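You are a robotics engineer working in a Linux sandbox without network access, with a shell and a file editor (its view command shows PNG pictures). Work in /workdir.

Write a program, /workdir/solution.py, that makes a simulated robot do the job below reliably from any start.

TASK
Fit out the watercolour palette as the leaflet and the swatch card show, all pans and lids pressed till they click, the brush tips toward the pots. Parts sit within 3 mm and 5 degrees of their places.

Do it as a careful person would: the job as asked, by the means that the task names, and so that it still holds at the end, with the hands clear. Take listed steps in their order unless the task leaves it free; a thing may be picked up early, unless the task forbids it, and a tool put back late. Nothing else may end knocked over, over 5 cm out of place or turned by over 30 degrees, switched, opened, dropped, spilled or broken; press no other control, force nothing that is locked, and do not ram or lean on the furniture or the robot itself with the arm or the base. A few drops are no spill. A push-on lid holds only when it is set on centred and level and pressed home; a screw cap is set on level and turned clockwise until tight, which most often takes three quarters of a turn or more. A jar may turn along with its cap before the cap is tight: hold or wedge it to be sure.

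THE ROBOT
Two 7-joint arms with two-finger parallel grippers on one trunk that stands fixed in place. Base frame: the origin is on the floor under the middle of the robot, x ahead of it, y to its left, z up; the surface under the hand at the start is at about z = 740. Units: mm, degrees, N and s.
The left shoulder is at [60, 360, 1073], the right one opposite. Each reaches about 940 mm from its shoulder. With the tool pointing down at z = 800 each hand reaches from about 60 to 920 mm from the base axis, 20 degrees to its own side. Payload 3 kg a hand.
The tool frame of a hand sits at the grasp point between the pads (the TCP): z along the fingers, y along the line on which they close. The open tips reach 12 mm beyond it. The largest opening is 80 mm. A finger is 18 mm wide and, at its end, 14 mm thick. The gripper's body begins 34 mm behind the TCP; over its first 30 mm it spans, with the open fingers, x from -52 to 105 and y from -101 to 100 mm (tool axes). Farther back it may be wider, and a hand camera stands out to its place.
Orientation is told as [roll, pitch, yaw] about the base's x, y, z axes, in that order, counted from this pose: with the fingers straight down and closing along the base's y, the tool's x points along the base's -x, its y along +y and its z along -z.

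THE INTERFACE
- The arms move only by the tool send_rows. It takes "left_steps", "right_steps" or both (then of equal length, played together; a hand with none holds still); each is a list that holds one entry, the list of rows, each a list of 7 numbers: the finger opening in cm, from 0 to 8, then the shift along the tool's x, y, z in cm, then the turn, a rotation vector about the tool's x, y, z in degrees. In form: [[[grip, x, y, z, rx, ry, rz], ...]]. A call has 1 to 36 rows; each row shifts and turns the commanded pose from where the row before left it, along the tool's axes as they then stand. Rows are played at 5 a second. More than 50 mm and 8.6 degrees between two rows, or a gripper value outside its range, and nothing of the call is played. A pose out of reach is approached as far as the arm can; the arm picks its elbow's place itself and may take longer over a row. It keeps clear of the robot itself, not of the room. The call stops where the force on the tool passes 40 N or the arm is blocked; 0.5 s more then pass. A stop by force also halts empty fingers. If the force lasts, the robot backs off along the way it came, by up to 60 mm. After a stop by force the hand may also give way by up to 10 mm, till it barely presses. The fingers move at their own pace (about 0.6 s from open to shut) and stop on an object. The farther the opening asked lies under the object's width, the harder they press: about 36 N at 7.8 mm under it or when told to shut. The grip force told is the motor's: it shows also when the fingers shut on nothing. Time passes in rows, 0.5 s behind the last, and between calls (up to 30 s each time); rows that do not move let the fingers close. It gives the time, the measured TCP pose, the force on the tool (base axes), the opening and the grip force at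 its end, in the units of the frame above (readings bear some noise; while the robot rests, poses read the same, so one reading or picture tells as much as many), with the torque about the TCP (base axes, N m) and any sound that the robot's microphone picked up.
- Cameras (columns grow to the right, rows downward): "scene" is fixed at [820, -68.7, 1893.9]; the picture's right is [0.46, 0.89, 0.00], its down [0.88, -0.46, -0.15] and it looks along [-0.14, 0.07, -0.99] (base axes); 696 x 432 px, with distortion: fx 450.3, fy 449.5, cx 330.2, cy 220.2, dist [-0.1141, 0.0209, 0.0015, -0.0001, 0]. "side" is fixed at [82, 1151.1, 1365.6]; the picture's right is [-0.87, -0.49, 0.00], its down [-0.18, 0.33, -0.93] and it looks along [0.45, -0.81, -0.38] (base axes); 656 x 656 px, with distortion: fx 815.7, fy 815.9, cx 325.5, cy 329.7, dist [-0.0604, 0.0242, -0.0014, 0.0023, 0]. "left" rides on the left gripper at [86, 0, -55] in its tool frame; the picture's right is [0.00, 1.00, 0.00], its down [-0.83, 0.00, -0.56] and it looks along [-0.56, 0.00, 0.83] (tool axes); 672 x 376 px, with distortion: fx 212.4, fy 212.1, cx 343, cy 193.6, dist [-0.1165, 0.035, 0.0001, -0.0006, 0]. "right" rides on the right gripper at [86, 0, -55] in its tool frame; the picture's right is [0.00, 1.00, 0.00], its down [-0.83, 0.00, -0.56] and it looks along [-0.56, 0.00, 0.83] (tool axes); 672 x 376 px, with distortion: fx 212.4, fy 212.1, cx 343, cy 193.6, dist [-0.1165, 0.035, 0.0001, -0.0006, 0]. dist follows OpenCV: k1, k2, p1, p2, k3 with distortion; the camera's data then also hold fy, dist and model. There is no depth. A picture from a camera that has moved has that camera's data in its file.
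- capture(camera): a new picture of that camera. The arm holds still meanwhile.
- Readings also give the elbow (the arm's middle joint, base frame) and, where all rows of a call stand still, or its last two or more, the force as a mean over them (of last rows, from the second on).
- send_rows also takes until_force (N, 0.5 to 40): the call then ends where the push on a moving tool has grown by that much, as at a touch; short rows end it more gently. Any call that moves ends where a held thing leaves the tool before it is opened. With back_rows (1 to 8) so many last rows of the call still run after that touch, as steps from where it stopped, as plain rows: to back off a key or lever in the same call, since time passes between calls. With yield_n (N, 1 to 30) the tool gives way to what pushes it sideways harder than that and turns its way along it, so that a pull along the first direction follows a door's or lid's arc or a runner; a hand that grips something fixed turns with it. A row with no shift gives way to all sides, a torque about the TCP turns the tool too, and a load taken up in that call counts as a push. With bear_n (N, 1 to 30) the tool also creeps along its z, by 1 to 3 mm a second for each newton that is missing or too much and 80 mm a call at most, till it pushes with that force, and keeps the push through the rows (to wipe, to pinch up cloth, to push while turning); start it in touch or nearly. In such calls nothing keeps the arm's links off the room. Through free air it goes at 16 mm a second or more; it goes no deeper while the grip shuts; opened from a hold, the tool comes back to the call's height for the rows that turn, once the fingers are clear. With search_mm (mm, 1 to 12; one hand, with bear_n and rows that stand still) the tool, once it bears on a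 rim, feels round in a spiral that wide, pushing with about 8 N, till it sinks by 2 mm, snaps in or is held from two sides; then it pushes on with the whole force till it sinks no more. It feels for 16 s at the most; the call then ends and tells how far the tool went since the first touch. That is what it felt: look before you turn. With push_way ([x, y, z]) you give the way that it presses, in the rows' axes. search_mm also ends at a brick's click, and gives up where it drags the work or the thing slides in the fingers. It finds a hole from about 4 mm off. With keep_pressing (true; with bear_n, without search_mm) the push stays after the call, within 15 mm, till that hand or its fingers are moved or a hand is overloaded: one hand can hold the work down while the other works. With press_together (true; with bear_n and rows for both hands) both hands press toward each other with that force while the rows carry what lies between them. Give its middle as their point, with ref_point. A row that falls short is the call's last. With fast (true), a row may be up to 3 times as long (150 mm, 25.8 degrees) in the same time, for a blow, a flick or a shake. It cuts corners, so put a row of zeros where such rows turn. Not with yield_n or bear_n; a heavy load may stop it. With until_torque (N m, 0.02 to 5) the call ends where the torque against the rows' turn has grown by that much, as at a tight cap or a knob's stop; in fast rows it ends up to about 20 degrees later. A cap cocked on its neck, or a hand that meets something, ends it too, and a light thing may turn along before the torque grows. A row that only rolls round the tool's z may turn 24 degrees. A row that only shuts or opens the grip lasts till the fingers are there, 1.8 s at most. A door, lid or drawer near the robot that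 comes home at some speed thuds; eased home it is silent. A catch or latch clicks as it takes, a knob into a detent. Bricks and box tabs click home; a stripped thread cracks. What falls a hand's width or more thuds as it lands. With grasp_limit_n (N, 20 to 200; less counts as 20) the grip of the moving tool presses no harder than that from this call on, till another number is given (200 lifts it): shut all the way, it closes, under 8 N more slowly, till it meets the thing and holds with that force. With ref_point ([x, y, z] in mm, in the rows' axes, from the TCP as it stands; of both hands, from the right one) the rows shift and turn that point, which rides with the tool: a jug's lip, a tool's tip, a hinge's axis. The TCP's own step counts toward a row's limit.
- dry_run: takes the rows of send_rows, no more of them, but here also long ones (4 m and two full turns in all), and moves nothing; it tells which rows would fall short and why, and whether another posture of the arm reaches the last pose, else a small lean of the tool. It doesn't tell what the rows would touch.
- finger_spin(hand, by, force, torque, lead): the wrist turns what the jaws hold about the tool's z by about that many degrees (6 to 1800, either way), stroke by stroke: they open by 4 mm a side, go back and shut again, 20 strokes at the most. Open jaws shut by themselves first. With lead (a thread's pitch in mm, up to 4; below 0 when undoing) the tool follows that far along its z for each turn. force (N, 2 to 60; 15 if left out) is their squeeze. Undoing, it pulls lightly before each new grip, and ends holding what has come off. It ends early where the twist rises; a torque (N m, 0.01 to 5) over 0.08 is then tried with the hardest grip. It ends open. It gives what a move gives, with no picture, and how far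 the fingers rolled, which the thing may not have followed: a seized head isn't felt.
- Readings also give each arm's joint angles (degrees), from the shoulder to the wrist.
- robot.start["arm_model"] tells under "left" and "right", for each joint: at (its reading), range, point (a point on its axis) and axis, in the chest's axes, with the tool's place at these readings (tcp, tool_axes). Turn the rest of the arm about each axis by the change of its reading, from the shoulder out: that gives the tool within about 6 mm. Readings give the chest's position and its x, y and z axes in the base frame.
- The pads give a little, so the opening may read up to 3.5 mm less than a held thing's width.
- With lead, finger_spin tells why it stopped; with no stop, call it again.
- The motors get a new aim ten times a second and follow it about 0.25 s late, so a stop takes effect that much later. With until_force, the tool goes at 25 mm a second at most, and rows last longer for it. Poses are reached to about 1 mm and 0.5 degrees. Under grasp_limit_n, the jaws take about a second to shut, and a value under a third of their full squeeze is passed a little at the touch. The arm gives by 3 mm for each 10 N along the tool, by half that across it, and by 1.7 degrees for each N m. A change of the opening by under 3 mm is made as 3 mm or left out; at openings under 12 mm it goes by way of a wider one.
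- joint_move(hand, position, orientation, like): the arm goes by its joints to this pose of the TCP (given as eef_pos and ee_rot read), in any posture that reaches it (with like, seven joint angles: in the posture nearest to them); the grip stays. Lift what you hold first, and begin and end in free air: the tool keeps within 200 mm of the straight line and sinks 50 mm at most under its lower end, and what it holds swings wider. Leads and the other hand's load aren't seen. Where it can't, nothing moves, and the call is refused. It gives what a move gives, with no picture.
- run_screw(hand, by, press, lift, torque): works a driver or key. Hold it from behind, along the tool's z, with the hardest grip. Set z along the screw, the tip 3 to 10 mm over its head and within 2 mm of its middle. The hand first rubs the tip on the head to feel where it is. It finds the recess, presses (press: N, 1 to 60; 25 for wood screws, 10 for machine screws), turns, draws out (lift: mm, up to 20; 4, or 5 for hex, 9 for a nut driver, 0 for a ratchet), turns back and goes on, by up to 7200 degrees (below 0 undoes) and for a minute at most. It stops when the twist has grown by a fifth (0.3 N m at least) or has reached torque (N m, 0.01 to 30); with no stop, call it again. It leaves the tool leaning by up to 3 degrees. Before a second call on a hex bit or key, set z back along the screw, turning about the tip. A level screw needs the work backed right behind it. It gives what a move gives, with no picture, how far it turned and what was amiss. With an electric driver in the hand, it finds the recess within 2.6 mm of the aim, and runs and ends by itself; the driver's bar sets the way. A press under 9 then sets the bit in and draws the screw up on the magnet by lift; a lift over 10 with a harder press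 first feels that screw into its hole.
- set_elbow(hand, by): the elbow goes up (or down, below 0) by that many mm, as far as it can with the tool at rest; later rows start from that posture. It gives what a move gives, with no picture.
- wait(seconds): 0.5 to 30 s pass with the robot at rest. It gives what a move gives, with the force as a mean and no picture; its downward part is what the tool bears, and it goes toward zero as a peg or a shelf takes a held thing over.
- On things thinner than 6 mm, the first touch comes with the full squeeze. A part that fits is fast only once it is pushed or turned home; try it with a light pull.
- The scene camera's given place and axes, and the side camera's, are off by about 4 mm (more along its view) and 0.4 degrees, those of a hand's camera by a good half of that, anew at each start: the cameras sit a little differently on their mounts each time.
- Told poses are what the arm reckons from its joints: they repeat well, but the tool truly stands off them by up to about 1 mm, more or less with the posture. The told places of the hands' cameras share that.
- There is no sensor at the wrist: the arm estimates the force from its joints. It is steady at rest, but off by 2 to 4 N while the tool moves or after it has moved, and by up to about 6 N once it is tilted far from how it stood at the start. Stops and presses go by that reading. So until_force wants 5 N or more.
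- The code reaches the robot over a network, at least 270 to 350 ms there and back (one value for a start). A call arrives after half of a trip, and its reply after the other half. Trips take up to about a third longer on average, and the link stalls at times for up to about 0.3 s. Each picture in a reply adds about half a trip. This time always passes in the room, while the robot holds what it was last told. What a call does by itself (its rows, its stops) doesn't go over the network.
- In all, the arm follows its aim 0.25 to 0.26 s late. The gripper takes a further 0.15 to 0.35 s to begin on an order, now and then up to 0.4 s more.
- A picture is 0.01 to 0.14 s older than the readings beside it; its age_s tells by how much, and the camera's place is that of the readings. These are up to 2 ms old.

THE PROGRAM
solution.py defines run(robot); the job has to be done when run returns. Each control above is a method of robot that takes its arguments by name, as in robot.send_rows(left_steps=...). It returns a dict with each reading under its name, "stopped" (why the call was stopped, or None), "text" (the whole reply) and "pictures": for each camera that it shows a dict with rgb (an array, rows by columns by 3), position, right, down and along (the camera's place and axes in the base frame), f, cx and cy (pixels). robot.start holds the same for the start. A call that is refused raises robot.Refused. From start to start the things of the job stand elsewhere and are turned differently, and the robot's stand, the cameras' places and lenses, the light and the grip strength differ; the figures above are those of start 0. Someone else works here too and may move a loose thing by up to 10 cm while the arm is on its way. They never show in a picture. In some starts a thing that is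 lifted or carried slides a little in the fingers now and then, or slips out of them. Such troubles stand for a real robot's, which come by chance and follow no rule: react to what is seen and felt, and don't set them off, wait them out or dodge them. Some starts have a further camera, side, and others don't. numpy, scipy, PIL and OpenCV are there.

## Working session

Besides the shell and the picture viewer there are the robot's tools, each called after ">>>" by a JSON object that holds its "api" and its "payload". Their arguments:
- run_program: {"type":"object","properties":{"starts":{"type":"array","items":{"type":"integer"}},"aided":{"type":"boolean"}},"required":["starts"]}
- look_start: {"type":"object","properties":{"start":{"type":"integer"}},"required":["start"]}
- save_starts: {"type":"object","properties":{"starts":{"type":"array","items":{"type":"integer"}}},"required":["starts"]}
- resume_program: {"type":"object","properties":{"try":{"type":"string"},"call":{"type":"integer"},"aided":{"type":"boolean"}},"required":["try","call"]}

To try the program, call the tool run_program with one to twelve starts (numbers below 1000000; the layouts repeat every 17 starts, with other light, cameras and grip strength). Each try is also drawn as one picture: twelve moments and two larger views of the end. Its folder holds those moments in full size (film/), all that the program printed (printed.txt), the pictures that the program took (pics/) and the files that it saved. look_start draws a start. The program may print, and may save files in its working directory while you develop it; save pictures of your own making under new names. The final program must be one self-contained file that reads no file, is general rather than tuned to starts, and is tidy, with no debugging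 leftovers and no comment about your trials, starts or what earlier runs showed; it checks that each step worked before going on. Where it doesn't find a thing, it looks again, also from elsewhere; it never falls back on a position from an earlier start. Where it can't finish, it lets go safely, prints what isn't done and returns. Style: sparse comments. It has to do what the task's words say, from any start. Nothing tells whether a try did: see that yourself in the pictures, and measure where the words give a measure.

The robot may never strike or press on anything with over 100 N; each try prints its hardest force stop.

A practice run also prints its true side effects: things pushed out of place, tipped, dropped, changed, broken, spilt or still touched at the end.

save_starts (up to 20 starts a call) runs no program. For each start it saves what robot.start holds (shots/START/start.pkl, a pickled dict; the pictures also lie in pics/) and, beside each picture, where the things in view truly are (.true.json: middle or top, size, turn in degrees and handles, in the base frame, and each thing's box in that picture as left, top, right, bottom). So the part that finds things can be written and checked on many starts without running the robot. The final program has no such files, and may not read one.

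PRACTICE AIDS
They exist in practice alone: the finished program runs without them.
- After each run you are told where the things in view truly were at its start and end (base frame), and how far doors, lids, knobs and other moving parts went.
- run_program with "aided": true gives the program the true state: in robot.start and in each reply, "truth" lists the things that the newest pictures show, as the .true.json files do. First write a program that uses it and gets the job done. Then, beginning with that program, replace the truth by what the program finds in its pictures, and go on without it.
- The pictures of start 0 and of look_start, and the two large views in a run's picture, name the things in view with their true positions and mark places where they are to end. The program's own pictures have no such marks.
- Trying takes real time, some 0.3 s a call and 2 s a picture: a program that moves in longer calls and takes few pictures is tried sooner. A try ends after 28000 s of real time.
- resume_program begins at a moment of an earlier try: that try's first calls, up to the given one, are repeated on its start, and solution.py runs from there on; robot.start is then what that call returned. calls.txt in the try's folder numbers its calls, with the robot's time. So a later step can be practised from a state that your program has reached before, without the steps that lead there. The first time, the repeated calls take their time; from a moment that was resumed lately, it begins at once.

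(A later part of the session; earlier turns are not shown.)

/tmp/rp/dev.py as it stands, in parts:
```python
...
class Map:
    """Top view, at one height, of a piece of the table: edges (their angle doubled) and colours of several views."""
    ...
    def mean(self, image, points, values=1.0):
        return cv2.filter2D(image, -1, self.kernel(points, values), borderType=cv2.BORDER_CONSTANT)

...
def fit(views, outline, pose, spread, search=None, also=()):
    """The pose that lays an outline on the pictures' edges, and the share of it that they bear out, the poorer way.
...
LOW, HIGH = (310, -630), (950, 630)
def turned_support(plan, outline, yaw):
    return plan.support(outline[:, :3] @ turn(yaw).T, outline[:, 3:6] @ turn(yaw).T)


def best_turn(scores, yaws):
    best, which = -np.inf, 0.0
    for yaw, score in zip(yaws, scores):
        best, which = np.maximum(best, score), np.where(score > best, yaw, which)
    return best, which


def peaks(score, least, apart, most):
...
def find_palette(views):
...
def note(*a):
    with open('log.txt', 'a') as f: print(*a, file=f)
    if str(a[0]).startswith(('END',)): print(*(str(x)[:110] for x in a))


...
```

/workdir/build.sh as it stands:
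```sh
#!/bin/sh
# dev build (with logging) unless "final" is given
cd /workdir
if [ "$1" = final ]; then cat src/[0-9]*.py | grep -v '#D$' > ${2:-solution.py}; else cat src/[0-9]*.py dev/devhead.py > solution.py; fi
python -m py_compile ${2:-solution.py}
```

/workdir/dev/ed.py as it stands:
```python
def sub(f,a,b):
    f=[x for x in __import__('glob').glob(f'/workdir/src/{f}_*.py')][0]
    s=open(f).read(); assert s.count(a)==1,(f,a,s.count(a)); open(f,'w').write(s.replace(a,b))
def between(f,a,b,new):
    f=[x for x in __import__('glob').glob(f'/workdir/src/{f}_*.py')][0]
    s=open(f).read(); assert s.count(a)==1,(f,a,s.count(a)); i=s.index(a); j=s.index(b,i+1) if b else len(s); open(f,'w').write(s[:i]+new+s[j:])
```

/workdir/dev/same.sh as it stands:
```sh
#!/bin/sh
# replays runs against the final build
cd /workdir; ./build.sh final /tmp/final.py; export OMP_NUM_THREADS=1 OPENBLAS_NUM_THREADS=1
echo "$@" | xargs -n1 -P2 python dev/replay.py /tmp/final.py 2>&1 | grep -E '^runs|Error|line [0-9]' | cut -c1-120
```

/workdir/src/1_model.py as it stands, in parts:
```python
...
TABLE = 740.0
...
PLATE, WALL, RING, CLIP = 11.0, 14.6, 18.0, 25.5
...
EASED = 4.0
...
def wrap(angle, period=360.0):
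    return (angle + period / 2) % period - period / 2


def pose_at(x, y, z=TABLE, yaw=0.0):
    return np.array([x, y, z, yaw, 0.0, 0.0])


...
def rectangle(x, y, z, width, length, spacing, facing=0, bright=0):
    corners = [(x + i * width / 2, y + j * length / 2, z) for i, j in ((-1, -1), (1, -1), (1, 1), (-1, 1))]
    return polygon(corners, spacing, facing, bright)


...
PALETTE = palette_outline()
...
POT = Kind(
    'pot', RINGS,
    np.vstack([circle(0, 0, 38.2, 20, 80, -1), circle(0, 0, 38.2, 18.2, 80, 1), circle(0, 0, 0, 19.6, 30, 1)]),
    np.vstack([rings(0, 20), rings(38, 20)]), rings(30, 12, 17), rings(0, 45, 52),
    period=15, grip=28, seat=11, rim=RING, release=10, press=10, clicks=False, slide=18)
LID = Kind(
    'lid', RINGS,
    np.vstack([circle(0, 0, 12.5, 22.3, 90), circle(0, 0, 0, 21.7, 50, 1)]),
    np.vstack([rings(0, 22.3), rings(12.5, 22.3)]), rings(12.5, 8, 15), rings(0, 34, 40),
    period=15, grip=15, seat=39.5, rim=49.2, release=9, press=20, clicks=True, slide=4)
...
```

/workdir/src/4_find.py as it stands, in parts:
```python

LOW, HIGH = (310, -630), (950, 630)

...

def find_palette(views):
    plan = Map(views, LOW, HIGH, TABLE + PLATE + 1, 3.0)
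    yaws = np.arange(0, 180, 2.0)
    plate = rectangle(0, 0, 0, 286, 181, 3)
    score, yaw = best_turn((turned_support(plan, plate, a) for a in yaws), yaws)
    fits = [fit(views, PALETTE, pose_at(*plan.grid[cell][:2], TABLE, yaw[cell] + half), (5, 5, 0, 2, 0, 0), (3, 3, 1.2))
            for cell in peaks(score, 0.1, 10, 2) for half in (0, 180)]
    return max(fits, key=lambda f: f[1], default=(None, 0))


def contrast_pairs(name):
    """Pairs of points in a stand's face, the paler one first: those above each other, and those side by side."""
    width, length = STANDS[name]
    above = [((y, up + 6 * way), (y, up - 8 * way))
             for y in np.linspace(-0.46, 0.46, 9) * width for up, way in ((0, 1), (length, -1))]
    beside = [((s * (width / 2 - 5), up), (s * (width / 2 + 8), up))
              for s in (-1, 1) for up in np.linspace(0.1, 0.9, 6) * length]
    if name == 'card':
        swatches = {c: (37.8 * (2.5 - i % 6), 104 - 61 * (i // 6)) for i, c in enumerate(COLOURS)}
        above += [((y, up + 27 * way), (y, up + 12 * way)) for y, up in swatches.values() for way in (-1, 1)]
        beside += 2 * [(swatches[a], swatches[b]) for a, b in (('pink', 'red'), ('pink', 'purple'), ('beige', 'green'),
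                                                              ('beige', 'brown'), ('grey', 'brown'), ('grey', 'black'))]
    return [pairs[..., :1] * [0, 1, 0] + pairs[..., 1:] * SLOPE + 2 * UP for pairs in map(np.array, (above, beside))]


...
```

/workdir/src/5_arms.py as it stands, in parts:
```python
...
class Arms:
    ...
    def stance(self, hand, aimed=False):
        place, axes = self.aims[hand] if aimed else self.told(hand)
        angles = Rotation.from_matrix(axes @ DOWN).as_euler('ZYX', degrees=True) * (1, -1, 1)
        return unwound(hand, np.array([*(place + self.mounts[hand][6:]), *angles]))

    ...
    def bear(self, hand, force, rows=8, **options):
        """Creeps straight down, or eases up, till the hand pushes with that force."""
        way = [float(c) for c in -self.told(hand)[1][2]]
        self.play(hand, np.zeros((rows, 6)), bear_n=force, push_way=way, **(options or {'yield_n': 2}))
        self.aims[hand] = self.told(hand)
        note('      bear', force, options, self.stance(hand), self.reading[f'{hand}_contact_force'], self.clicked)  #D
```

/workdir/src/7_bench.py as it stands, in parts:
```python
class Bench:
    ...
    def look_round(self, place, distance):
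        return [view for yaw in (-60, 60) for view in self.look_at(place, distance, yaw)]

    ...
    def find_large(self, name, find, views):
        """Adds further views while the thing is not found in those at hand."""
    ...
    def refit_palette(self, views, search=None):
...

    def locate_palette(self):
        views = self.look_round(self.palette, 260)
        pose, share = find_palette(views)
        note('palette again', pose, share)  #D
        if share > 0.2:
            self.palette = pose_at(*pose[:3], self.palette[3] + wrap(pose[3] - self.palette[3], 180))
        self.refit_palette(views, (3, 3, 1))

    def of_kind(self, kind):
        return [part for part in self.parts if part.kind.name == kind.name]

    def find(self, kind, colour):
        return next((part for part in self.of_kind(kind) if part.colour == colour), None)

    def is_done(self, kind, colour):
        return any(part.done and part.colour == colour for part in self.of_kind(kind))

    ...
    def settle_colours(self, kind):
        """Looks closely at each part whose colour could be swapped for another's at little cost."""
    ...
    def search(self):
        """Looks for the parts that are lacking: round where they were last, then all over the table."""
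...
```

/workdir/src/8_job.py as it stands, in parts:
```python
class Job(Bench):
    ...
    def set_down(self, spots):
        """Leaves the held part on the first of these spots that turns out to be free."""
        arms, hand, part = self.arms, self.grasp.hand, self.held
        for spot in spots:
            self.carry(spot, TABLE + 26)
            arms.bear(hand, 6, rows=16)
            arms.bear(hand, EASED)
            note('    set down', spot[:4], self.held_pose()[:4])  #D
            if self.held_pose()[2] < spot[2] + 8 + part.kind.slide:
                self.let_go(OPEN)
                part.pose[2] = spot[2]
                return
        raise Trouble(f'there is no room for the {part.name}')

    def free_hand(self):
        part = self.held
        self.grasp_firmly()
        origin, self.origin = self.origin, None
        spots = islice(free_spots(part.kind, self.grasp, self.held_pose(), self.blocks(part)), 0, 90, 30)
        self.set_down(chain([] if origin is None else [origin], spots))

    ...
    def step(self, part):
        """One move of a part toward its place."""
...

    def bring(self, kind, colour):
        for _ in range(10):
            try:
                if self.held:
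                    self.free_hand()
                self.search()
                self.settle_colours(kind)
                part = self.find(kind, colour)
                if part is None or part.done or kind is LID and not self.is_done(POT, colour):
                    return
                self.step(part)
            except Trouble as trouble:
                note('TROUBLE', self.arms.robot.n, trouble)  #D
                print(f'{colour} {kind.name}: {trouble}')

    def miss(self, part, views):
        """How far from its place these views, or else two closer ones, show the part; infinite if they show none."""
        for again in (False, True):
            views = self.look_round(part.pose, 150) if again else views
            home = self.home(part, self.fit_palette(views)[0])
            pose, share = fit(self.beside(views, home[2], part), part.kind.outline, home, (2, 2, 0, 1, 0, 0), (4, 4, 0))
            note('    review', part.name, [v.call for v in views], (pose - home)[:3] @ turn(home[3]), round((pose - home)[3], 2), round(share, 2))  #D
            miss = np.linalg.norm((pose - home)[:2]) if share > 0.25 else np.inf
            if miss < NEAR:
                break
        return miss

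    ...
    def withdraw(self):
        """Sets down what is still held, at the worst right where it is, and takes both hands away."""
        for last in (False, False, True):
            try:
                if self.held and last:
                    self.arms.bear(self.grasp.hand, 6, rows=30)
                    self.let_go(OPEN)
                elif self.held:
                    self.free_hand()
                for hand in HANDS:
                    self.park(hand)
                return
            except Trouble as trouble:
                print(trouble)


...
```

```bash
cd /workdir && cp -r src /tmp/src_ctx9a && cat > /tmp/e1.py <<'E'
exec(open('/workdir/dev/ed.py').read())
sub(4,"LOW, HIGH = (310, -630), (950, 630)","LOW, HIGH = (262, -630), (950, 630)")
between(4,"def find_palette(views):","def contrast_pairs",'''def find_palette(views):
    """The wells repeat, so that a fit may hold one well off; the plate's own edges count as much as the fit."""
    plan = Map(views, np.subtract(LOW, (90, 0)), HIGH, TABLE + PLATE + 1, 3.0)
    yaws = np.arange(0, 180, 2.0)
    plate = rectangle(0, 0, 0, 286, 181, 3)
    score, yaw = best_turn((turned_support(plan, plate, a) for a in yaws), yaws)
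    fits = [(None, 0, 0)]
    for cell, half in product(peaks(score, 0.1, 4, 5), (0, 180)):
        pose = pose_at(*plan.grid[cell][:2], TABLE, yaw[cell] + half)
        fits.append((*fit(views, PALETTE, pose, (5, 5, 0, 2, 0, 0), (3, 3, 1.2)), score[cell]))
    return max(fits, key=lambda f: f[1] + f[2])[:2]


''')
between(7,"    def locate_palette(self):","    def of_kind",'''    def locate_palette(self):
        views = self.look_round(self.palette, 260)
        pose = self.find_large('palette', find_palette, views)
        self.palette = pose_at(*pose[:3], self.palette[3] + wrap(pose[3] - self.palette[3], 180))
        self.refit_palette(views, (3, 3, 1))

''')
between(8,"    def bring(self, kind, colour):","    def miss(",'''    def recover(self):
        if self.held:
            self.free_hand()
        self.search()

    def bring(self, kind, colour):
        """Tries a number of times; where not even the way back to a known state succeeds then, the job ends."""
        for _ in range(10):
            try:
                self.recover()
                self.settle_colours(kind)
                part = self.find(kind, colour)
                if part is None or part.done or kind is LID and not self.is_done(POT, colour):
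                    return
                self.step(part)
            except Trouble as trouble:
                note('TROUBLE', self.arms.robot.n, trouble)  #D
                print(f'{colour} {kind.name}: {trouble}')
        self.recover()

''')
sub(8,'''        if self.held:
            self.free_hand()
        self.search()
        views = self.look_round(self.palette, 190)''','''        self.recover()
        views = self.look_round(self.palette, 190)''')
E
python /tmp/e1.py && time dev/same.sh runs/022_start36 runs/022_start40 runs/022_start42 runs/023_start43 runs/023_start44 runs/023_start45 runs/022_start41 runs/023_start46
```

```text
runs/022_start40 same: 484 of 484 calls 44 s
runs/022_start36 same: 504 of 504 calls 50 s
runs/022_start42 same: 489 of 489 calls 54 s
runs/023_start43 same: 502 of 502 calls 50 s
runs/023_start45 same: 485 of 485 calls 48 s
runs/023_start44 same: 530 of 530 calls 85 s
runs/023_start46 DIFFERS call 22: send_rows {'left_steps': [[[8.0, 0.738881368958475, -3.890602262418991, 2.040584469781
runs/022_start41 same: 417 of 417 calls 46 s
real	3m18.698s
user	6m21.324s
sys	0m6.018s
```

```bash
cd /workdir && cat > /tmp/e2.py <<'E'
exec(open('/workdir/dev/ed.py').read())
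s=open('/workdir/src/5_arms.py').read().rstrip('\n')
s+='''

    def touch_down(self, hand):
        """Lowers the hand gently till it sinks no more."""
        for rows in (16, 8, 16, 16):
            before = self.stance(hand)[2]
            self.bear(hand, 6, rows)
            if before - self.stance(hand)[2] < 1:
                break
        self.bear(hand, EASED)
'''
open('/workdir/src/5_arms.py','w').write(s)
sub(8,'''            arms.bear(hand, 6, rows=16)
            arms.bear(hand, EASED)
''','''            arms.touch_down(hand)
''')
sub(8,"self.arms.bear(self.grasp.hand, 6, rows=30)","self.arms.touch_down(self.grasp.hand)")
E
python /tmp/e2.py && ./build.sh && diff -r /tmp/src_ctx9a src | head -120
```

```text
diff -r /tmp/src_ctx9a/4_find.py src/4_find.py
3c3
< LOW, HIGH = (310, -630), (950, 630)
---
> LOW, HIGH = (262, -630), (950, 630)
27c27,28
<     plan = Map(views, LOW, HIGH, TABLE + PLATE + 1, 3.0)
---
>     """The wells repeat, so that a fit may hold one well off; the plate's own edges count as much as the fit."""
>     plan = Map(views, np.subtract(LOW, (90, 0)), HIGH, TABLE + PLATE + 1, 3.0)
31,33c32,36
<     fits = [fit(views, PALETTE, pose_at(*plan.grid[cell][:2], TABLE, yaw[cell] + half), (5, 5, 0, 2, 0, 0), (3, 3, 1.2))
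<             for cell in peaks(score, 0.1, 10, 2) for half in (0, 180)]
<     return max(fits, key=lambda f: f[1], default=(None, 0))
---
>     fits = [(None, 0, 0)]
>     for cell, half in product(peaks(score, 0.1, 4, 5), (0, 180)):
>         pose = pose_at(*plan.grid[cell][:2], TABLE, yaw[cell] + half)
>         fits.append((*fit(views, PALETTE, pose, (5, 5, 0, 2, 0, 0), (3, 3, 1.2)), score[cell]))
>     return max(fits, key=lambda f: f[1] + f[2])[:2]
diff -r /tmp/src_ctx9a/5_arms.py src/5_arms.py
163a164,172
> 
>     def touch_down(self, hand):
>         """Lowers the hand gently till it sinks no more."""
>         for rows in (16, 8, 16, 16):
>             before = self.stance(hand)[2]
>             self.bear(hand, 6, rows)
>             if before - self.stance(hand)[2] < 1:
>                 break
>         self.bear(hand, EASED)
diff -r /tmp/src_ctx9a/7_bench.py src/7_bench.py
152,155c152,153
<         pose, share = find_palette(views)
<         note('palette again', pose, share)  #D
<         if share > 0.2:
<             self.palette = pose_at(*pose[:3], self.palette[3] + wrap(pose[3] - self.palette[3], 180))
---
>         pose = self.find_large('palette', find_palette, views)
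>         self.palette = pose_at(*pose[:3], self.palette[3] + wrap(pose[3] - self.palette[3], 180))
diff -r /tmp/src_ctx9a/8_job.py src/8_job.py
198,199c198
<             arms.bear(hand, 6, rows=16)
<             arms.bear(hand, EASED)
---
>             arms.touch_down(hand)
253a253,257
>     def recover(self):
>         if self.held:
>             self.free_hand()
>         self.search()
> 
254a259
>         """Tries a number of times; where not even the way back to a known state succeeds then, the job ends."""
257,259c262
<                 if self.held:
<                     self.free_hand()
<                 self.search()
---
>                 self.recover()
267a271
>         self.recover()
283,285c287
<         if self.held:
<             self.free_hand()
<         self.search()
---
>         self.recover()
317c319
<                     self.arms.bear(self.grasp.hand, 6, rows=30)
---
>                     self.arms.touch_down(self.grasp.hand)
```

>>> {"api": "run_program", "payload": {"starts": [46,47,48,49]}}

```text
start 46: the program ran to its end; ended at 904 s after 457 calls; force stops 0; side effects: none; picture: runs/024_start46/film.png
truly, at the start (base frame, mm): watercolour palette middle [444.0, 30.0, 753.0], turned 174.0 degrees; water pot middle [566.0, -225.0, 759.0], turned 87.0 degrees; water pot middle [690.0, -260.0, 759.0], turned -52.0 degrees; watercolour brush middle [715.0, 300.0, 758.0], turned -62.0 degrees; watercolour brush middle [679.0, 282.0, 758.0], turned -62.0 degrees; watercolour pan middle [609.0, -433.0, 746.0], turned -119.0 degrees; watercolour pan middle [647.0, 92.0, 746.0], turned -165.0 degrees; watercolour pan middle [428.0, -286.0, 746.0], turned 102.0 degrees; watercolour pan middle [468.0, 169.0, 746.0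], turned -131.0 degrees; watercolour pan middle [452.0, 396.0, 746.0], turned 4.0 degrees; watercolour pan middle [539.0, -338.0, 746.0], turned 103.0 degrees; watercolour pan middle [400.0, 270.0, 746.0], turned -70.0 degrees; watercolour pan middle [567.0, -288.0, 746.0], turned 23.0 degrees; watercolour pan middle [649.0, -331.0, 746.0], turned 48.0 degrees; watercolour pan middle [565.0, 394.0, 746.0], turned -17.0 degrees; watercolour pan middle [661.0, -47.0, 746.0], turned 45.0 degrees
truly, at the end (base frame, mm): watercolour palette middle [445.0, 27.0, 753.0], turned 175.0 degrees; water pot middle [344.0, -15.0, 770.0], turned 113.0 degrees; water pot middle [349.0, 44.0, 770.0], turned -57.0 degrees; watercolour brush middle [470.0, 72.0, 763.0], turned 175.0 degrees; watercolour brush middle [473.0, 100.0, 763.0], turned 175.0 degrees; watercolour pan middle [556.0, -36.0, 757.0], turned 175.0 degrees; watercolour pan middle [529.0, -33.0, 757.0], turned 175.0 degrees; watercolour pan middle [502.0, -30.0, 757.0], turned 175.0 degrees; watercolour pan middle [475.0, -28.0, 757.0], turned 175.0 degrees; watercolour pan middle [448.0, -25.0, 757.0], turned -5.0 degrees; watercolour pan middle [421.0, -23.0, 757.0], turned 174.0 degrees; watercolour pan middle [561.0, 18.0, 757.0], turned -5.0 degrees; watercolour pan middle [534.0, 21.0, 757.0], turned -5.0 degrees; watercolour pan middle [507.0, 23.0, 757.0], turned -5.0 degrees; watercolour pan middle [480.0, 26.0, 757.0], turned -5.0 degrees; watercolour pan middle [453.0, 29.0, 757.0], turned -5.0 degrees
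END [] 18 904.0

start 47: the program ran to its end; ended at 890 s after 438 calls; force stops 0; side effects: none; picture: runs/024_start47/film.png
truly, at the start (base frame, mm): watercolour palette middle [494.0, 35.0, 753.0], turned -157.0 degrees; water pot middle [616.0, -367.0, 759.0], turned 8.0 degrees; water pot middle [454.0, -392.0, 759.0], turned -102.0 degrees; watercolour brush middle [806.0, 317.0, 758.0], turned -109.0 degrees; watercolour brush middle [769.0, 331.0, 758.0], turned -109.0 degrees; watercolour pan middle [721.0, -253.0, 746.0], turned 26.0 degrees; watercolour pan middle [559.0, 440.0, 746.0], turned -44.0 degrees; watercolour pan middle [693.0, -320.0, 746.0], turned -82.0 degrees; watercolour pan middle [614.0, 259.0, 746.0], turned 167.0 degrees; watercolour pan middle [544.0, 225.0, 746.0], turned -65.0 degrees; watercolour pan middle [619.0, -277.0, 746.0], turned -91.0 degrees; watercolour pan middle [575.0, 333.0, 746.0], turned 17.0 degrees; watercolour pan middle [521.0, -228.0, 746.0], turned -179.0 degrees; watercolour pan middle [561.0, -481.0, 746.0], turned -135.0 degrees; watercolour pan middle [769.0, 63.0, 746.0], turned 19.0 degrees; watercolour pan middle [613.0, 384.0, 746.0], turned -28.0 degrees
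truly, at the end (base frame, mm): watercolour palette middle [493.0, 36.0, 753.0], turned -156.0 degrees; water pot middle [425.0, -50.0, 770.0], turned 47.0 degrees; water pot middle [400.0, 4.0, 770.0], turned -93.0 degrees; watercolour brush middle [490.0, 86.0, 763.0], turned -156.0 degrees; watercolour brush middle [479.0, 111.0, 763.0], turned -156.0 degrees; watercolour pan middle [620.0, 35.0, 757.0], turned 24.0 degrees; watercolour pan middle [595.0, 24.0, 757.0], turned 23.0 degrees; watercolour pan middle [571.0, 14.0, 757.0], turned -156.0 degrees; watercolour pan middle [546.0, 3.0, 757.0], turned -156.0 degrees; watercolour pan middle [521.0, -8.0, 757.0], turned 24.0 degrees; watercolour pan middle [497.0, -19.0, 757.0], turned 23.0 degrees; watercolour pan middle [598.0, 85.0, 757.0], turned 24.0 degrees; watercolour pan middle [574.0, 74.0, 757.0], turned -156.0 degrees; watercolour pan middle [549.0, 63.0, 757.0], turned -156.0 degrees; watercolour pan middle [524.0, 52.0, 757.0], turned 24.0 degrees; watercolour pan middle [500.0, 41.0, 757.0], turned 24.0 degrees
END [] 18 889.5

start 48: the program ran to its end; ended at 1048 s after 515 calls; force stops 0; side effects: none; picture: runs/024_start48/film.png
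truly, at the start (base frame, mm): watercolour palette middle [417.0, -14.0, 753.0], turned 24.0 degrees; water pot middle [702.0, -115.0, 759.0], turned 149.0 degrees; water pot middle [552.0, -324.0, 759.0], turned 38.0 degrees; watercolour brush middle [694.0, 216.0, 758.0], turned -95.0 degrees; watercolour brush middle [654.0, 220.0, 758.0], turned -95.0 degrees; watercolour pan middle [825.0, -328.0, 746.0], turned 153.0 degrees; watercolour pan middle [742.0, 368.0, 746.0], turned -68.0 degrees; watercolour pan middle [396.0, -447.0, 746.0], turned 177.0 degrees; watercolour pan middle [669.0, 54.0, 746.0], turned 33.0 degrees; watercolour pan middle [429.0, 236.0, 746.0], turned 30.0 degrees; watercolour pan middle [622.0, 28.0, 746.0], turned -180.0 degrees; watercolour pan middle [500.0, 175.0, 746.0], turned 99.0 degrees; watercolour pan middle [370.0, -275.0, 746.0], turned 93.0 degrees; watercolour pan middle [626.0, -313.0, 746.0], turned -105.0 degrees; watercolour pan middle [635.0, -65.0, 746.0], turned 132.0 degrees; watercolour pan middle [497.0, 297.0, 746.0], turned 73.0 degrees
truly, at the end (base frame, mm): watercolour palette middle [416.0, -14.0, 753.0], turned 24.0 degrees; water pot middle [482.0, 74.0, 770.0], turned 158.0 degrees; water pot middle [507.0, 19.0, 770.0], turned 32.0 degrees; watercolour brush middle [419.0, -64.0, 763.0], turned 24.0 degrees; watercolour brush middle [431.0, -89.0, 763.0], turned 24.0 degrees; watercolour pan middle [289.0, -14.0, 757.0], turned -156.0 degrees; watercolour pan middle [313.0, -3.0, 757.0], turned -156.0 degrees; watercolour pan middle [338.0, 8.0, 757.0], turned -155.0 degrees; watercolour pan middle [363.0, 19.0, 757.0], turned 25.0 degrees; watercolour pan middle [387.0, 30.0, 757.0],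 turned 25.0 degrees; watercolour pan middle [412.0, 41.0, 757.0], turned -157.0 degrees; watercolour pan middle [311.0, -63.0, 757.0], turned 24.0 degrees; watercolour pan middle [336.0, -52.0, 757.0], turned 24.0 degrees; watercolour pan middle [360.0, -41.0, 757.0], turned 24.0 degrees; watercolour pan middle [385.0, -30.0, 757.0], turned -156.0 degrees; watercolour pan middle [410.0, -19.0, 757.0], turned 24.0 degrees
yellow pan: the yellow pan is of another colour
END [] 18 1048.1

start 49: the program ran to its end; ended at 848 s after 437 calls; force stops 0; side effects: none; picture: runs/024_start49/film.png
truly, at the start (base frame, mm): watercolour palette middle [579.0, -66.0, 753.0], turned -87.0 degrees; water pot middle [630.0, -267.0, 759.0], turned 92.0 degrees; water pot middle [896.0, -409.0, 759.0], turned 170.0 degrees; watercolour brush middle [710.0, 308.0, 758.0], turned -80.0 degrees; watercolour brush middle [670.0, 301.0, 758.0], turned -80.0 degrees; watercolour pan middle [712.0, -98.0, 746.0], turned 175.0 degrees; watercolour pan middle [390.0, 18.0, 746.0], turned 157.0 degrees; watercolour pan middle [368.0, -193.0, 746.0], turned 156.0 degrees; watercolour pan middle [395.0, 97.0, 746.0], turned -114.0 degrees; watercolour pan middle [440.0, 264.0, 746.0], turned -64.0 degrees; watercolour pan middle [443.0, -100.0, 746.0], turned 32.0 degrees; watercolour pan middle [564.0, 241.0, 746.0], turned 23.0 degrees; watercolour pan middle [718.0, -350.0, 746.0], turned 146.0 degrees; watercolour pan middle [634.0, -404.0, 746.0], turned -144.0 degrees; watercolour pan middle [679.0, 146.0, 746.0], turned 125.0 degrees; watercolour pan middle [726.0, 84.0, 746.0], turned 177.0 degrees
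truly, at the end (base frame, mm): watercolour palette middle [579.0, -65.0, 753.0], turned -87.0 degrees; water pot middle [636.0, -159.0, 770.0], turned 100.0 degrees; water pot middle [577.0, -163.0, 770.0], turned 144.0 degrees; watercolour brush middle [531.0, -50.0, 763.0], turned -87.0 degrees; watercolour brush middle [503.0, -50.0, 763.0], turned -86.0 degrees; watercolour pan middle [623.0, 53.0, 757.0], turned -87.0 degrees; watercolour pan middle [625.0, 26.0, 757.0], turned 93.0 degrees; watercolour pan middle [627.0, 0.0, 757.0], turned 93.0 degrees; watercolour pan middle [628.0, -27.0, 757.0], turned -87.0 degrees; watercolour pan middle [630.0, -54.0, 757.0], turned -87.0 degrees; watercolour pan middle [632.0, -81.0, 757.0], turned 93.0 degrees; watercolour pan middle [570.0, 50.0, 757.0], turned 93.0 degrees; watercolour pan middle [571.0, 23.0, 757.0], turned 93.0 degrees; watercolour pan middle [573.0, -4.0, 757.0], turned -87.0 degrees; watercolour pan middle [574.0, -31.0, 757.0], turned 93.0 degrees; watercolour pan middle [576.0, -58.0, 757.0], turned 94.0 degrees
END [] 18 847.5
```

```bash
cd /workdir && ls runs/024_start46 && for d in runs/023_start4[345] runs/024_*; do echo "== $d"; awk '/^STEP (red|black) brush/{t=1} t' $d/log.txt | grep -E "^STEP|confirm|gripped|in hand|first|review (red|black) brush" | sed -E 's/ +/ /g; s/array\(.*//' | cut -c1-110; done
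```

```text
calls.txt
film
film.png
log.txt
pics
printed.txt
rec.pkl
solution.py
== runs/023_start43
STEP red brush 766.1 ('left', 0, 0, 16, 10.0, 0, 0, 
 confirm red brush [400] [770.09 316.44 753. 269.98 0. 0. ] moved [-0.6 -0.86 0. -0.12] 0.68
 gripped 9.0 39.9 offset [-0.29 0. 7.54]
 in hand 405 [-0.43 -0.25 -0.07] 0.58
 in hand 408 [1.15 0.56 0. ] 0.63
 in hand 410 [-0.86 0.33 0. ] 0.64
 first red brush off [0.51 0.07 0.8 ] 0.63
 review red brush [418] [ 0.35 -0.65 0. ] 0.02 0.83
STEP black brush 805.3 ('left', 0, 0, 0, 10.0, 0, 0, 
 confirm black brush [421] [730.62 316.53 753. 269.89 0. 0. ] moved [ 0.55 -0.79 0. 0.27] 0.71
 gripped 9.0 39.6 offset [ 0.15 -0. 7.57]
 in hand 426 [-0.93 -0.41 -0. ] 0.67
 in hand 429 [-3.09 0.44 0.01] 0.58
 in hand 431 [1.24 0.5 0. ] 0.66
 first black brush off [ 0.09 -0.44 0.6 ] 0.65
 review black brush [439] [-1.49 -0.19 0. ] 0.31 0.75
 review black brush [442, 444] [-2.67 -0.63 0. ] 0.72 0.73
 review black brush [446, 448] [-2.43 -0.05 0. ] 0.48 0.54
 review red brush [442, 444] [-0.98 0.14 0. ] 0.08 0.75
STEP black brush 883.3 ('left', 0, 0, 0, 5, 0, 0, 
 confirm black brush [459] [458.12 49.05 758. 277.84 0. 0. ] moved [-0.72 2.1 0. 0.57] 0.81
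 gripped 9.0 40.0 offset [ 0.62 -0. 7.83]
STEP black brush 919.1 ('right', 180, 0, 0, 10.0, 0, 0, 
 confirm black brush [477] [403.48 31.62 740. -81.27 0. 0. ] moved [ 3.69 1.58 0. -0.17] 0.7
 gripped 8.8 39.8 offset [-0.85 0. 9.19]
 in hand 482 [0.26 0.49 0. ] 0.49
 in hand 485 [-0.05 -0.07 -0. ] 0.52
 in hand 487 [ 0.4 -0.04 -0. ] 0.45
 first black brush off [ 0.37 -0.01 0.62] 0.39
 review black brush [495] [-0.31 0.22 0. ] 0.12 0.63
 review black brush [498, 500] [ 0.09 -0.19 0. ] 0.31 0.73
 review red brush [498, 500] [-0.73 0.12 0. ] 0.05 0.73
== runs/023_start44
STEP red brush 981.9 ('left', 0, 0, 0, 10.0, 0, 0, 
 confirm red brush [479] [674.24 302.15 753. 298.61 0. 0. ] moved [ 0.71 -0.8 0. 0.24] 0.66
 gripped 8.9 41.8 offset [-0.19 -0. 7.68]
 in hand 484 [-1.49 -0.37 -0. ] 0.71
 in hand 487 [-0.63 -0.16 -0. ] 0.75
 in hand 489 [-0.26 -0.23 0. ] 0.66
 first red brush off [-0.66 0.35 -0.05] -0.25
 review red brush [497] [-0.79 0.2 0. ] -0.13 0.79
STEP black brush 1023.3 ('left', 0, 0, 0, 10.0, 0, 0, 
 confirm black brush [500] [638.66 283.48 753. 298.3 0. 0. ] moved [ 0.7 -0.47 0. -0.06] 0.7
 gripped 9.2 42.3 offset [0.51 0. 7.63]
 in hand 505 [-3.88 0.45 0. ] 0.59
 in hand 508 [ 0.01 -0.01 -0. ] 0.72
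 in hand 510 [ 0.01 -0.25 -0. ] 0.59
 first black brush off [-0.12 -0.14 -0.39] -0.45
 review black brush [518] [-0.35 -0.15 0. ] -0.14 0.7
 review black brush [522, 524] [-1.54 -0.3 0. ] 0.06 0.74
 review red brush [522, 524] [-1.98 0.05 0. ] 0.08 0.76
== runs/023_start45
STEP red brush 776.9 ('left', 0, 0, 0, 10.0, 0, 0, 
 confirm red brush [400] [749.36 280.96 753. 257.38 0. 0. ] moved [ 0.74 -0.81 0. -0.19] 0.73
 gripped 9.0 30.8 offset [-0.95 0. 7.96]
 in hand 405 [-1.23 -0.35 0. ] 0.62
 in hand 408 [0.89 0.24 0. ] 0.5
 in hand 410 [-1.09 0.29 0. ] 0.6
 first red brush off [ 0.39 -0.09 0.06] -0.19
 review red brush [418] [0.04 0.48 0. ] 0.19 0.73
STEP black brush 815.5 ('left', 0, 0, 0, 10.0, 0, 0, 
 confirm black brush [421] [710.86 289.55 753. 257.72 0. 0. ] moved [ 1.23 -0.5 0. -0.06] 0.72
 gripped 9.3 30.9 offset [ 0.47 -0. 7.81]
 in hand 426 [-1.75 -0.32 -0.01] 0.6
 in hand 429 [-3.74 0.28 0.01] 0.62
 in hand 431 [-1.59 0.3 0.01] 0.62
 first black brush off [-0.8 -0.11 -0.34] -0.32
 review black brush [439] [-2.99 -0.51 0. ] 0.35 0.7
 review black brush [441, 443] [-4.33 -0.64 0. ] 0.29 0.64
STEP black brush 857.7 ('left', 0, 0, 0, 5, 0, 0, 
 confirm black brush [446] [613.48 39.38 757.79 -89.49 0. 0. ] moved [0.06 2.22 0. 0.01] 0.8
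 gripped 9.3 30.7 offset [ 0.1 -0. 7.77]
STEP black brush 885.9 ('right', 180, 0, 0, 10.0, 0, 0, 
 confirm black brush [460] [550.93 31.64 740. -88.95 0. 0. ] moved [ 0.61 2.53 0. -0.35] 0.77
 gripped 9.0 31.1 offset [0.18 0. 9.12]
 in hand 465 [-0.21 -0.06 0. ] 0.52
 in hand 468 [-0.13 0.27 -0. ] 0.5
 in hand 470 [-0.05 0.18 0. ] 0.65
 first black brush off [ 0.1 -0.21 0.26] -0.2
 review black brush [478] [0.16 0.14 0. ] -0.31 0.7
 review red brush [481, 483] [-1.24 0.13 0. ] -0.02 0.79
 review black brush [481, 483] [0.75 0.06 0. ] -0.11 0.77
== runs/024_start46
STEP red brush 736.2 ('left', 0, 0, 0, 10.0, 0, 0, 
 confirm red brush [382] [706.4 316.3 753. 298.08 0. 0. ] moved [ 1.15 -1.39 0. 0.03] 0.64
 gripped 8.8 45.0 offset [-0.57 -0. 8.16]
 in hand 387 [ 0.24 -0.05 -0. ] 0.58
 in hand 390 [ 0.41 -0.2 -0. ] 0.49
 in hand 392 [ 0.32 -0.23 -0. ] 0.43
 first red brush off [-0.35 0.37 0.24] -0.15
 review red brush [400] [-0.65 -0.18 0. ] 0.42 0.79
STEP black brush 775.8 ('left', 0, 0, 0, 10.0, 0, 0, 
 confirm black brush [403] [670.88 297.62 753. 297.89 0. 0. ] moved [ 0.91 -1.19 0. 0.17] 0.66
 gripped 8.8 45.2 offset [ 0.52 -0. 8.31]
 in hand 408 [-0.43 -0.1 0. ] 0.43
 in hand 411 [-1.55 -0.14 0.01] 0.6
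 in hand 413 [ 0.69 -0.2 0. ] 0.51
 first black brush off [-0.67 0.45 -0.29] -0.15
 review black brush [421] [-1.23 0.3 0. ] 0.01 0.6
 review red brush [425, 427] [-2.35 0.58 0. ] 0.03 0.73
 review red brush [429, 431] [-1.76 0.29 0. ] -0.18 0.67
 review black brush [425, 427] [-2.91 0.54 0. ] 0.07 0.62
 review black brush [433, 435] [-1.98 0.18 0. ] 0.02 0.61
== runs/024_start47
STEP red brush 793.0 ('left', 180, 0, 0, 10.0, 0, 0, 
 confirm red brush [392] [813.09 336.3 753. 250.79 0. 0. ] moved [0.4 0.84 0. 0.11] 0.68
 gripped 8.9 30.2 offset [-0.82 -0. 7.69]
 in hand 397 [-0.33 0.7 0. ] 0.55
 in hand 400 [-0.26 0.17 -0. ] 0.52
 in hand 402 [-0.01 0.21 -0. ] 0.66
 first red brush off [ 0.49 -0.12 0.12] -0.14
 review red brush [410] [0.5 0.1 0. ] 0.15 0.5
STEP black brush 836.0 ('left', 180, 0, 0, 10.0, 0, 0, 
 confirm black brush [413] [775.92 348.9 753. 250.92 0. 0. ] moved [0.85 0.49 0. 0.34] 0.62
 gripped 8.9 29.5 offset [-0.2 0. 7.78]
 in hand 418 [-0.11 0.33 -0. ] 0.6
 in hand 421 [-0.17 0.19 -0. ] 0.58
 in hand 423 [ 0.09 0.13 -0. ] 0.6
 first black brush off [ 0.07 -0.29 0.4 ] 0.25
 review black brush [431] [0.44 0.16 0. ] 0.1 0.53
 review red brush [434, 436] [ 1.05 -0.12 0. ] 0.05 0.77
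 review black brush [434, 436] [ 0.92 -0.07 0. ] 0.04 0.59
== runs/024_start48
STEP red brush 861.6 ('left', 0, 0, 0, 10.0, 0, 0, 
 confirm red brush [422] [696.61 234.53 753. 264.24 0. 0. ] moved [ 1.33 -0.99 0. -0.01] 0.68
 gripped 8.8 42.0 offset [-0.02 -0. 8.27]
 in hand 427 [ 1.05 -0.05 -0. ] 0.56
 in hand 430 [0.53 1.09 0.01] 0.67
 in hand 432 [ 0.34 0.65 -0. ] 0.72
 first red brush off [ 0.2 -0.54 0.25] -0.05
 review red brush [440] [1.11 0.08 0. ] -0.03 0.76
STEP black brush 902.1 ('left', 0, 0, 0, 10.0, 0, 0, 
 confirm black brush [443] [657.41 238.87 753. 264.12 0. 0. ] moved [ 1.83 -0.23 0. -0.85] 0.71
 gripped 8.8 42.3 offset [-0. -0. 8.67]
 in hand 448 [-1.95 -0.07 -0. ] 0.24
 in hand 451 [-1.86 1.12 -0.01] 0.59
 in hand 453 [-3.56 0.53 0.02] 0.58
 first black brush off [ 0.69 -0.56 -0.85] -0.75
 review black brush [461] [-1.38 -0.11 0. ] 0.74 0.75
 review black brush [464, 466] [-3.2 0.08 0. ] 0.6 0.73
 review black brush [468, 470] [-2.63 -0.3 0. ] 0.45 0.69
 review red brush [464, 466] [-0.47 0.4 0. ] -0.11 0.75
STEP black brush 969.8 ('left', 180, 0, 0, 5, 0, 0, 
 confirm black brush [477] [409.95 -98.36 758. 24.49 0. 0. ] moved [-2.8 -1.41 0. 0.02] 0.69
 gripped 8.8 42.1 offset [ 0.35 -0. 7.92]
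STEP black brush 1001.0 ('left', 180, 0, 0, 10.0, 0, 0, 
 confirm black brush [490] [ 428.7 -146.85 740. -335.35 0. 0. ] moved [-1.8 3.66 0. -0.35] 0.65
 gripped 8.8 41.9 offset [-0.24 0. 9.67]
 in hand 495 [-0.26 0.12 -0. ] 0.59
 in hand 498 [0.07 0.22 0. ] 0.61
 in hand 500 [0.03 0.21 0. ] 0.62
 first black brush off [-0.57 0.41 -0.67] -0.65
 review black brush [508] [ 0.41 -0.24 0. ] -0.1 0.58
 review black brush [511, 513] [ 0.37 -0.1 0. ] -0.12 0.69
 review red brush [511, 513] [-0.28 0.37 0. ] -0.03 0.75
== runs/024_start49
STEP red brush 758.0 ('left', 0, 10, 16, 10.0, 0, 0, 
 confirm red brush [391] [705.8 325.94 753. 280.4 0. 0. ] moved [-4.53 -1.22 0. 3.46] 0.66
 gripped 8.8 43.4 offset [ 0.1 -0. 8.92]
 in hand 396 [ 0.35 -0.31 -0.15] 0.32
 in hand 399 [ 0.68 -0.06 -0.12] 0.53
 in hand 401 [ 0.18 -0.06 -0.03] 0.48
 first red brush off [ 0.89 -0.07 -0.55] -0.53
 review red brush [409] [ 0.91 -0.44 0. ] 0.26 0.76
STEP black brush 795.9 ('left', 0, 0, 0, 10.0, 0, 0, 
 confirm black brush [412] [666.96 317.07 753. 283.34 0. 0. ] moved [ 1.29 -2.7 0. 2.45] 0.69
 gripped 8.8 42.9 offset [0.08 0. 8.14]
 in hand 417 [-1.85 -0.39 0.01] 0.63
 in hand 420 [ 0.24 -0.3 0. ] 0.68
 in hand 422 [-0.95 -0.24 0.01] 0.64
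 first black brush off [ 0.71 0.12 -0.04] -0.05
 review black brush [430] [-0.34 0.1 0. ] 0.21 0.77
 review black brush [433, 435] [-1.69 -0.3 0. ] 0.31 0.75
 review red brush [433, 435] [-0.05 0.13 0. ] 0.09 0.74
```

View /workdir/runs/024_start46/film.png

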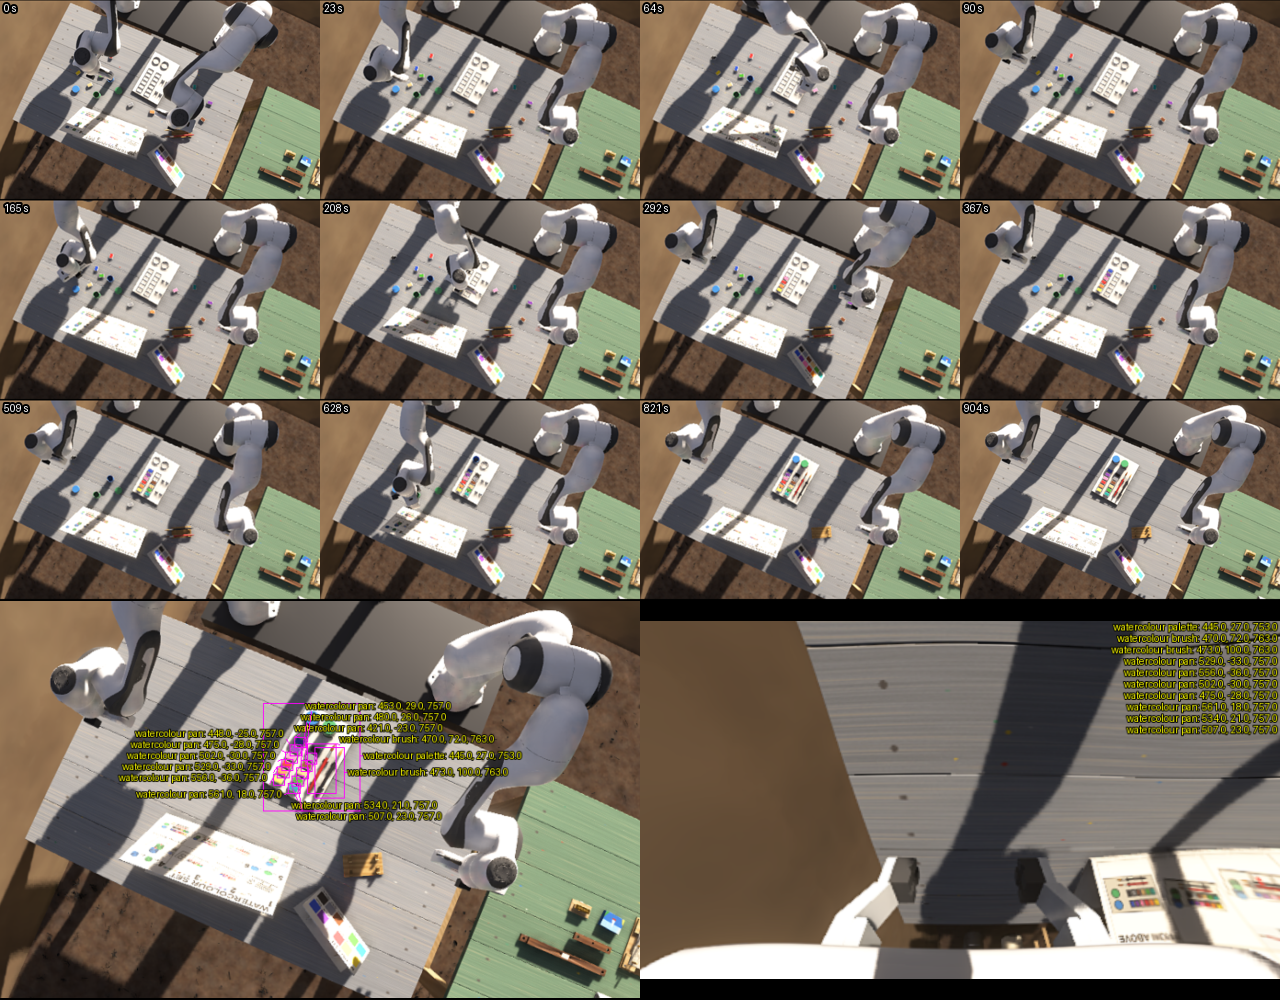

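```bash
cd /workdir && cat > /tmp/b1.py <<'E'
import glob,re,numpy as np
np.set_printoptions(suppress=True,precision=2,linewidth=160)
def nums(s): return np.array([float(x) for x in re.findall(r'-?\d+\.?\d*(?:e-?\d+)?', s)])
rows=[]
for d in sorted(glob.glob('runs/018_*')+glob.glob('runs/019_*')+glob.glob('runs/02[0-4]_*')):
    cur={}; ep=None; eps=[]
    for l in open(d+'/log.txt'):
        w=l.split()
        if l.startswith('STEP'):
            ep=None
            if w[2]=='brush':
                g=nums(l.split("',")[1]); ep=dict(d=d,c=w[1],turn=g[0],lean=g[1],roll=g[2],hand=[],rev=[],one=[],hover=None); cur[w[1]]=ep; eps.append(ep)
        elif ep and l.startswith('    confirm') and ep['hover'] is None: ep['hover']=nums(l.split(']')[1]); ep['moved']=nums(l.split('moved')[1])
        elif ep and l.startswith('    in hand'):
            v=nums(l.split('[')[1])
            if v[3]>.25 and abs(v[1])<1.5: ep['hand'].append(v[0])
        elif ep and l.startswith('    first'): ep['first']=nums(l.split('off')[1])[0]
        elif l.startswith('    review') and w[2]=='brush' and w[1] in cur:
            v=nums(l.split(']')[1]); (cur[w[1]]['rev'] if ',' in l else cur[w[1]]['one']).append(v[0])
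    for e in eps:
        if e['rev'] and 'first' in e:
            s=1 if e['turn']==0 else -1
            corr=sum(e['hand'])/2; r=np.mean(e['rev'])
            mv=e['moved'][:2]@[np.cos(np.radians(e['hover'][3])),np.sin(np.radians(e['hover'][3]))]
            rows.append((s,e['c']=='black',corr,s*r,s*r-corr,e['first'],s*mv,e['hover'][2]>741,s*e['one'][0] if e['one'] else np.nan))
            print(d[5:],e['c'][:3],int(e['turn']),int(e['lean']),int(e['roll']),np.array(rows[-1][2:7]),int(rows[-1][7]),round(rows[-1][8],1))
A=np.array(rows,float)
print('with',A[:,3].mean(),A[:,3].std(),'without',A[:,4].mean(),A[:,4].std())
for s in (1,-1):
  for b in (0,1):
    k=(A[:,0]==s)&(A[:,1]==b); print(s,b,k.sum(),'with',A[k,3].mean().round(2),A[k,3].std().round(2),'without',A[k,4].mean().round(2),A[k,4].std().round(2))
X=np.c_[np.ones(len(A)),A[:,0],A[:,2],A[:,5],A[:,6]]; c=np.linalg.lstsq(X,A[:,3],rcond=None)[0]; print('1,s,corr,first,moved',c,(A[:,3]-X@c).std())
E
python /tmp/b1.py
```

```text
018_start25 red 0 0 16 [-0.   -0.27 -0.27 -0.65  0.39] 1 0.4
018_start25 bla 0 0 0 [-0.38 -0.81 -0.43  0.38  0.5 ] 1 -0.1
018_start26 red 0 0 16 [ 0.2  -0.47 -0.67  0.57  1.24] 1 1.0
018_start26 bla 0 0 0 [-1.61 -1.49  0.12  0.4   0.71] 1 -0.1
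018_start27 red 0 0 0 [-0.23 -1.83 -1.6  -1.01  0.47] 1 -0.4
018_start27 bla 0 0 0 [ 0.3  -0.87 -1.17 -0.49  1.1 ] 1 0.6
018_start28 red 0 0 0 [ 0.11 -0.56 -0.67  0.79  0.4 ] 1 0.6
018_start28 bla 0 0 0 [-0.63 -1.24 -0.61  0.62  1.  ] 1 -0.2
018_start29 red 0 0 0 [-0.27 -0.25  0.02 -0.77  1.1 ] 1 -0.4
018_start29 bla 0 0 0 [-0.39 -0.12  0.27 -0.33  1.25] 1 0.3
018_start30 red 180 0 0 [-2.35 -0.41  1.94  0.3   0.74] 1 -0.2
018_start30 bla 180 0 0 [-0.   -0.25 -0.24 -0.39  0.37] 1 -0.3
019_start26 red 0 0 16 [-0.04 -1.23 -1.19 -0.18  1.54] 1 -0.5
019_start26 bla 0 0 0 [-0.67 -1.58 -0.91 -0.24  1.4 ] 1 -0.8
019_start30 red 180 0 0 [-0.46  0.01  0.47  0.61  0.39] 1 0.1
019_start30 bla 180 0 0 [-0.7  -0.25  0.45  0.35 -0.24] 1 -0.1
020_start30 red 180 0 0 [-1.1  -0.54  0.56 -0.67 -0.18] 1 -0.5
020_start30 bla 180 0 0 [-0.81 -0.95 -0.14  0.06 -0.42] 1 -0.8
020_start31 red 0 0 0 [-0.86 -1.49 -0.62  0.26  0.89] 1 0.2
020_start31 bla 0 0 0 [-1.48 -1.94 -0.46 -0.47  0.82] 1 -1.1
020_start32 red 0 0 16 [-0.51 -1.36 -0.86  1.1   1.01] 1 0.1
020_start32 bla 0 0 0 [-1.14 -1.51 -0.37  0.46  0.71] 1 -0.2
020_start33 red 0 0 0 [-0.4  -0.6  -0.2   0.44  1.18] 1 0.9
020_start33 bla 0 0 0 [-0.76  0.03  0.79  0.83  0.25] 1 1.4
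021_start34 red 0 10 16 [ 0.46 -0.66 -1.11  0.6   0.87] 1 0.2
021_start34 bla 0 0 0 [-1.37 -1.99 -0.62 -0.28  2.  ] 1 -0.7
021_start35 red 0 0 0 [ 0.34 -0.6  -0.94  0.61  0.92] 1 0.9
021_start35 bla 0 0 0 [-0.65 -1.78 -1.13  0.44  0.62] 1 -0.1
021_start37 red 0 0 0 [-0.37 -0.2   0.17  1.27  0.8 ] 1 0.9
021_start37 bla 0 0 0 [-1.33 -1.19  0.15  0.59  0.56] 1 -0.0
021_start38 red 0 0 0 [-0.86 -0.79  0.08  0.64  1.23] 1 0.3
021_start38 bla 0 0 0 [-1.17 -2.34 -1.18 -0.84  1.39] 1 -1.2
021_start38 bla 180 0 0 [ 0.15 -0.58 -0.73  0.59  1.  ] 0 0.4
021_start39 red 180 0 0 [-0.64  0.13  0.77 -0.04  0.47] 1 0.3
021_start39 bla 180 0 0 [-0.39  0.01  0.4   0.58 -0.34] 1 0.2
022_start36 red 0 0 0 [-0.3  -1.87 -1.57  0.16  0.66] 1 -0.8
022_start36 bla 0 0 0 [-1.22 -0.76  0.46  0.7   0.68] 1 -0.1
022_start40 red 180 0 0 [-0.51  0.13  0.64  0.29  0.15] 1 0.6
022_start40 bla 180 0 0 [ 0.05 -0.71 -0.76  0.35 -0.1 ] 1 -0.8
022_start41 red 180 -10 -16 [-0.81 -0.29  0.52  0.57  0.45] 1 -0.3
022_start41 bla 0 0 0 [-0.3  -1.45 -1.15 -0.52  2.67] 1 0.2
022_start42 red 0 0 16 [ 0.08 -0.15 -0.23 -0.46  0.94] 1 0.8
022_start42 bla 0 0 0 [-1.85 -0.87  0.98 -0.31  0.1 ] 1 0.4
023_start43 red 0 0 16 [-0.07 -0.85 -0.78  0.51  0.86] 1 0.4
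023_start43 bla 0 0 0 [-1.39 -2.55 -1.16  0.09  0.79] 1 -1.5
023_start43 bla 180 0 0 [ 0.31 -0.09 -0.4   0.37  1.  ] 0 0.3
023_start44 red 0 0 0 [-1.19 -1.98 -0.79 -0.66  1.04] 1 -0.8
023_start44 bla 0 0 0 [-1.93 -1.54  0.39 -0.12  0.75] 1 -0.4
023_start45 red 0 0 0 [-0.72 -1.24 -0.52  0.39  0.63] 1 0.0
023_start45 bla 0 0 0 [-3.54 -4.33 -0.79 -0.8   0.23] 1 -3.0
023_start45 bla 180 0 0 [-0.19 -0.75 -0.56  0.1   2.52] 0 -0.2
024_start46 red 0 0 0 [ 0.48 -2.06 -2.54 -0.35  1.77] 1 -0.6
024_start46 bla 0 0 0 [-0.65 -2.45 -1.8  -0.67  1.48] 1 -1.2
024_start47 red 180 0 0 [-0.3  -1.05 -0.75  0.49  0.92] 1 -0.5
024_start47 bla 180 0 0 [-0.1  -0.92 -0.83  0.07  0.74] 1 -0.4
024_start48 red 0 0 0 [ 0.96 -0.38 -1.33  0.2   0.85] 1 1.1
024_start48 bla 0 0 0 [-2.71 -2.92 -0.21  0.69  0.04] 1 -1.4
024_start48 bla 180 0 0 [-0.08 -0.37 -0.29 -0.57  0.11] 0 -0.4
024_start49 red 0 10 16 [ 0.6  -0.05 -0.66  0.89  0.38] 1 0.9
024_start49 bla 0 0 0 [-1.28 -1.69 -0.41  0.71  2.92] 1 -0.3
with -1.0190833333333333 0.860566427644542 without -0.40725 0.7622813484315794
1 0 21 with -0.9 0.64 without -0.78 0.63
1 1 22 with -1.61 0.94 without -0.42 0.71
-1 0 7 with -0.29 0.4 without 0.59 0.72
-1 1 10 with -0.49 0.33 without -0.31 0.43
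1,s,corr,first,moved [-0.4  -0.3   0.58  0.35 -0.22] 0.5622915446782253
```

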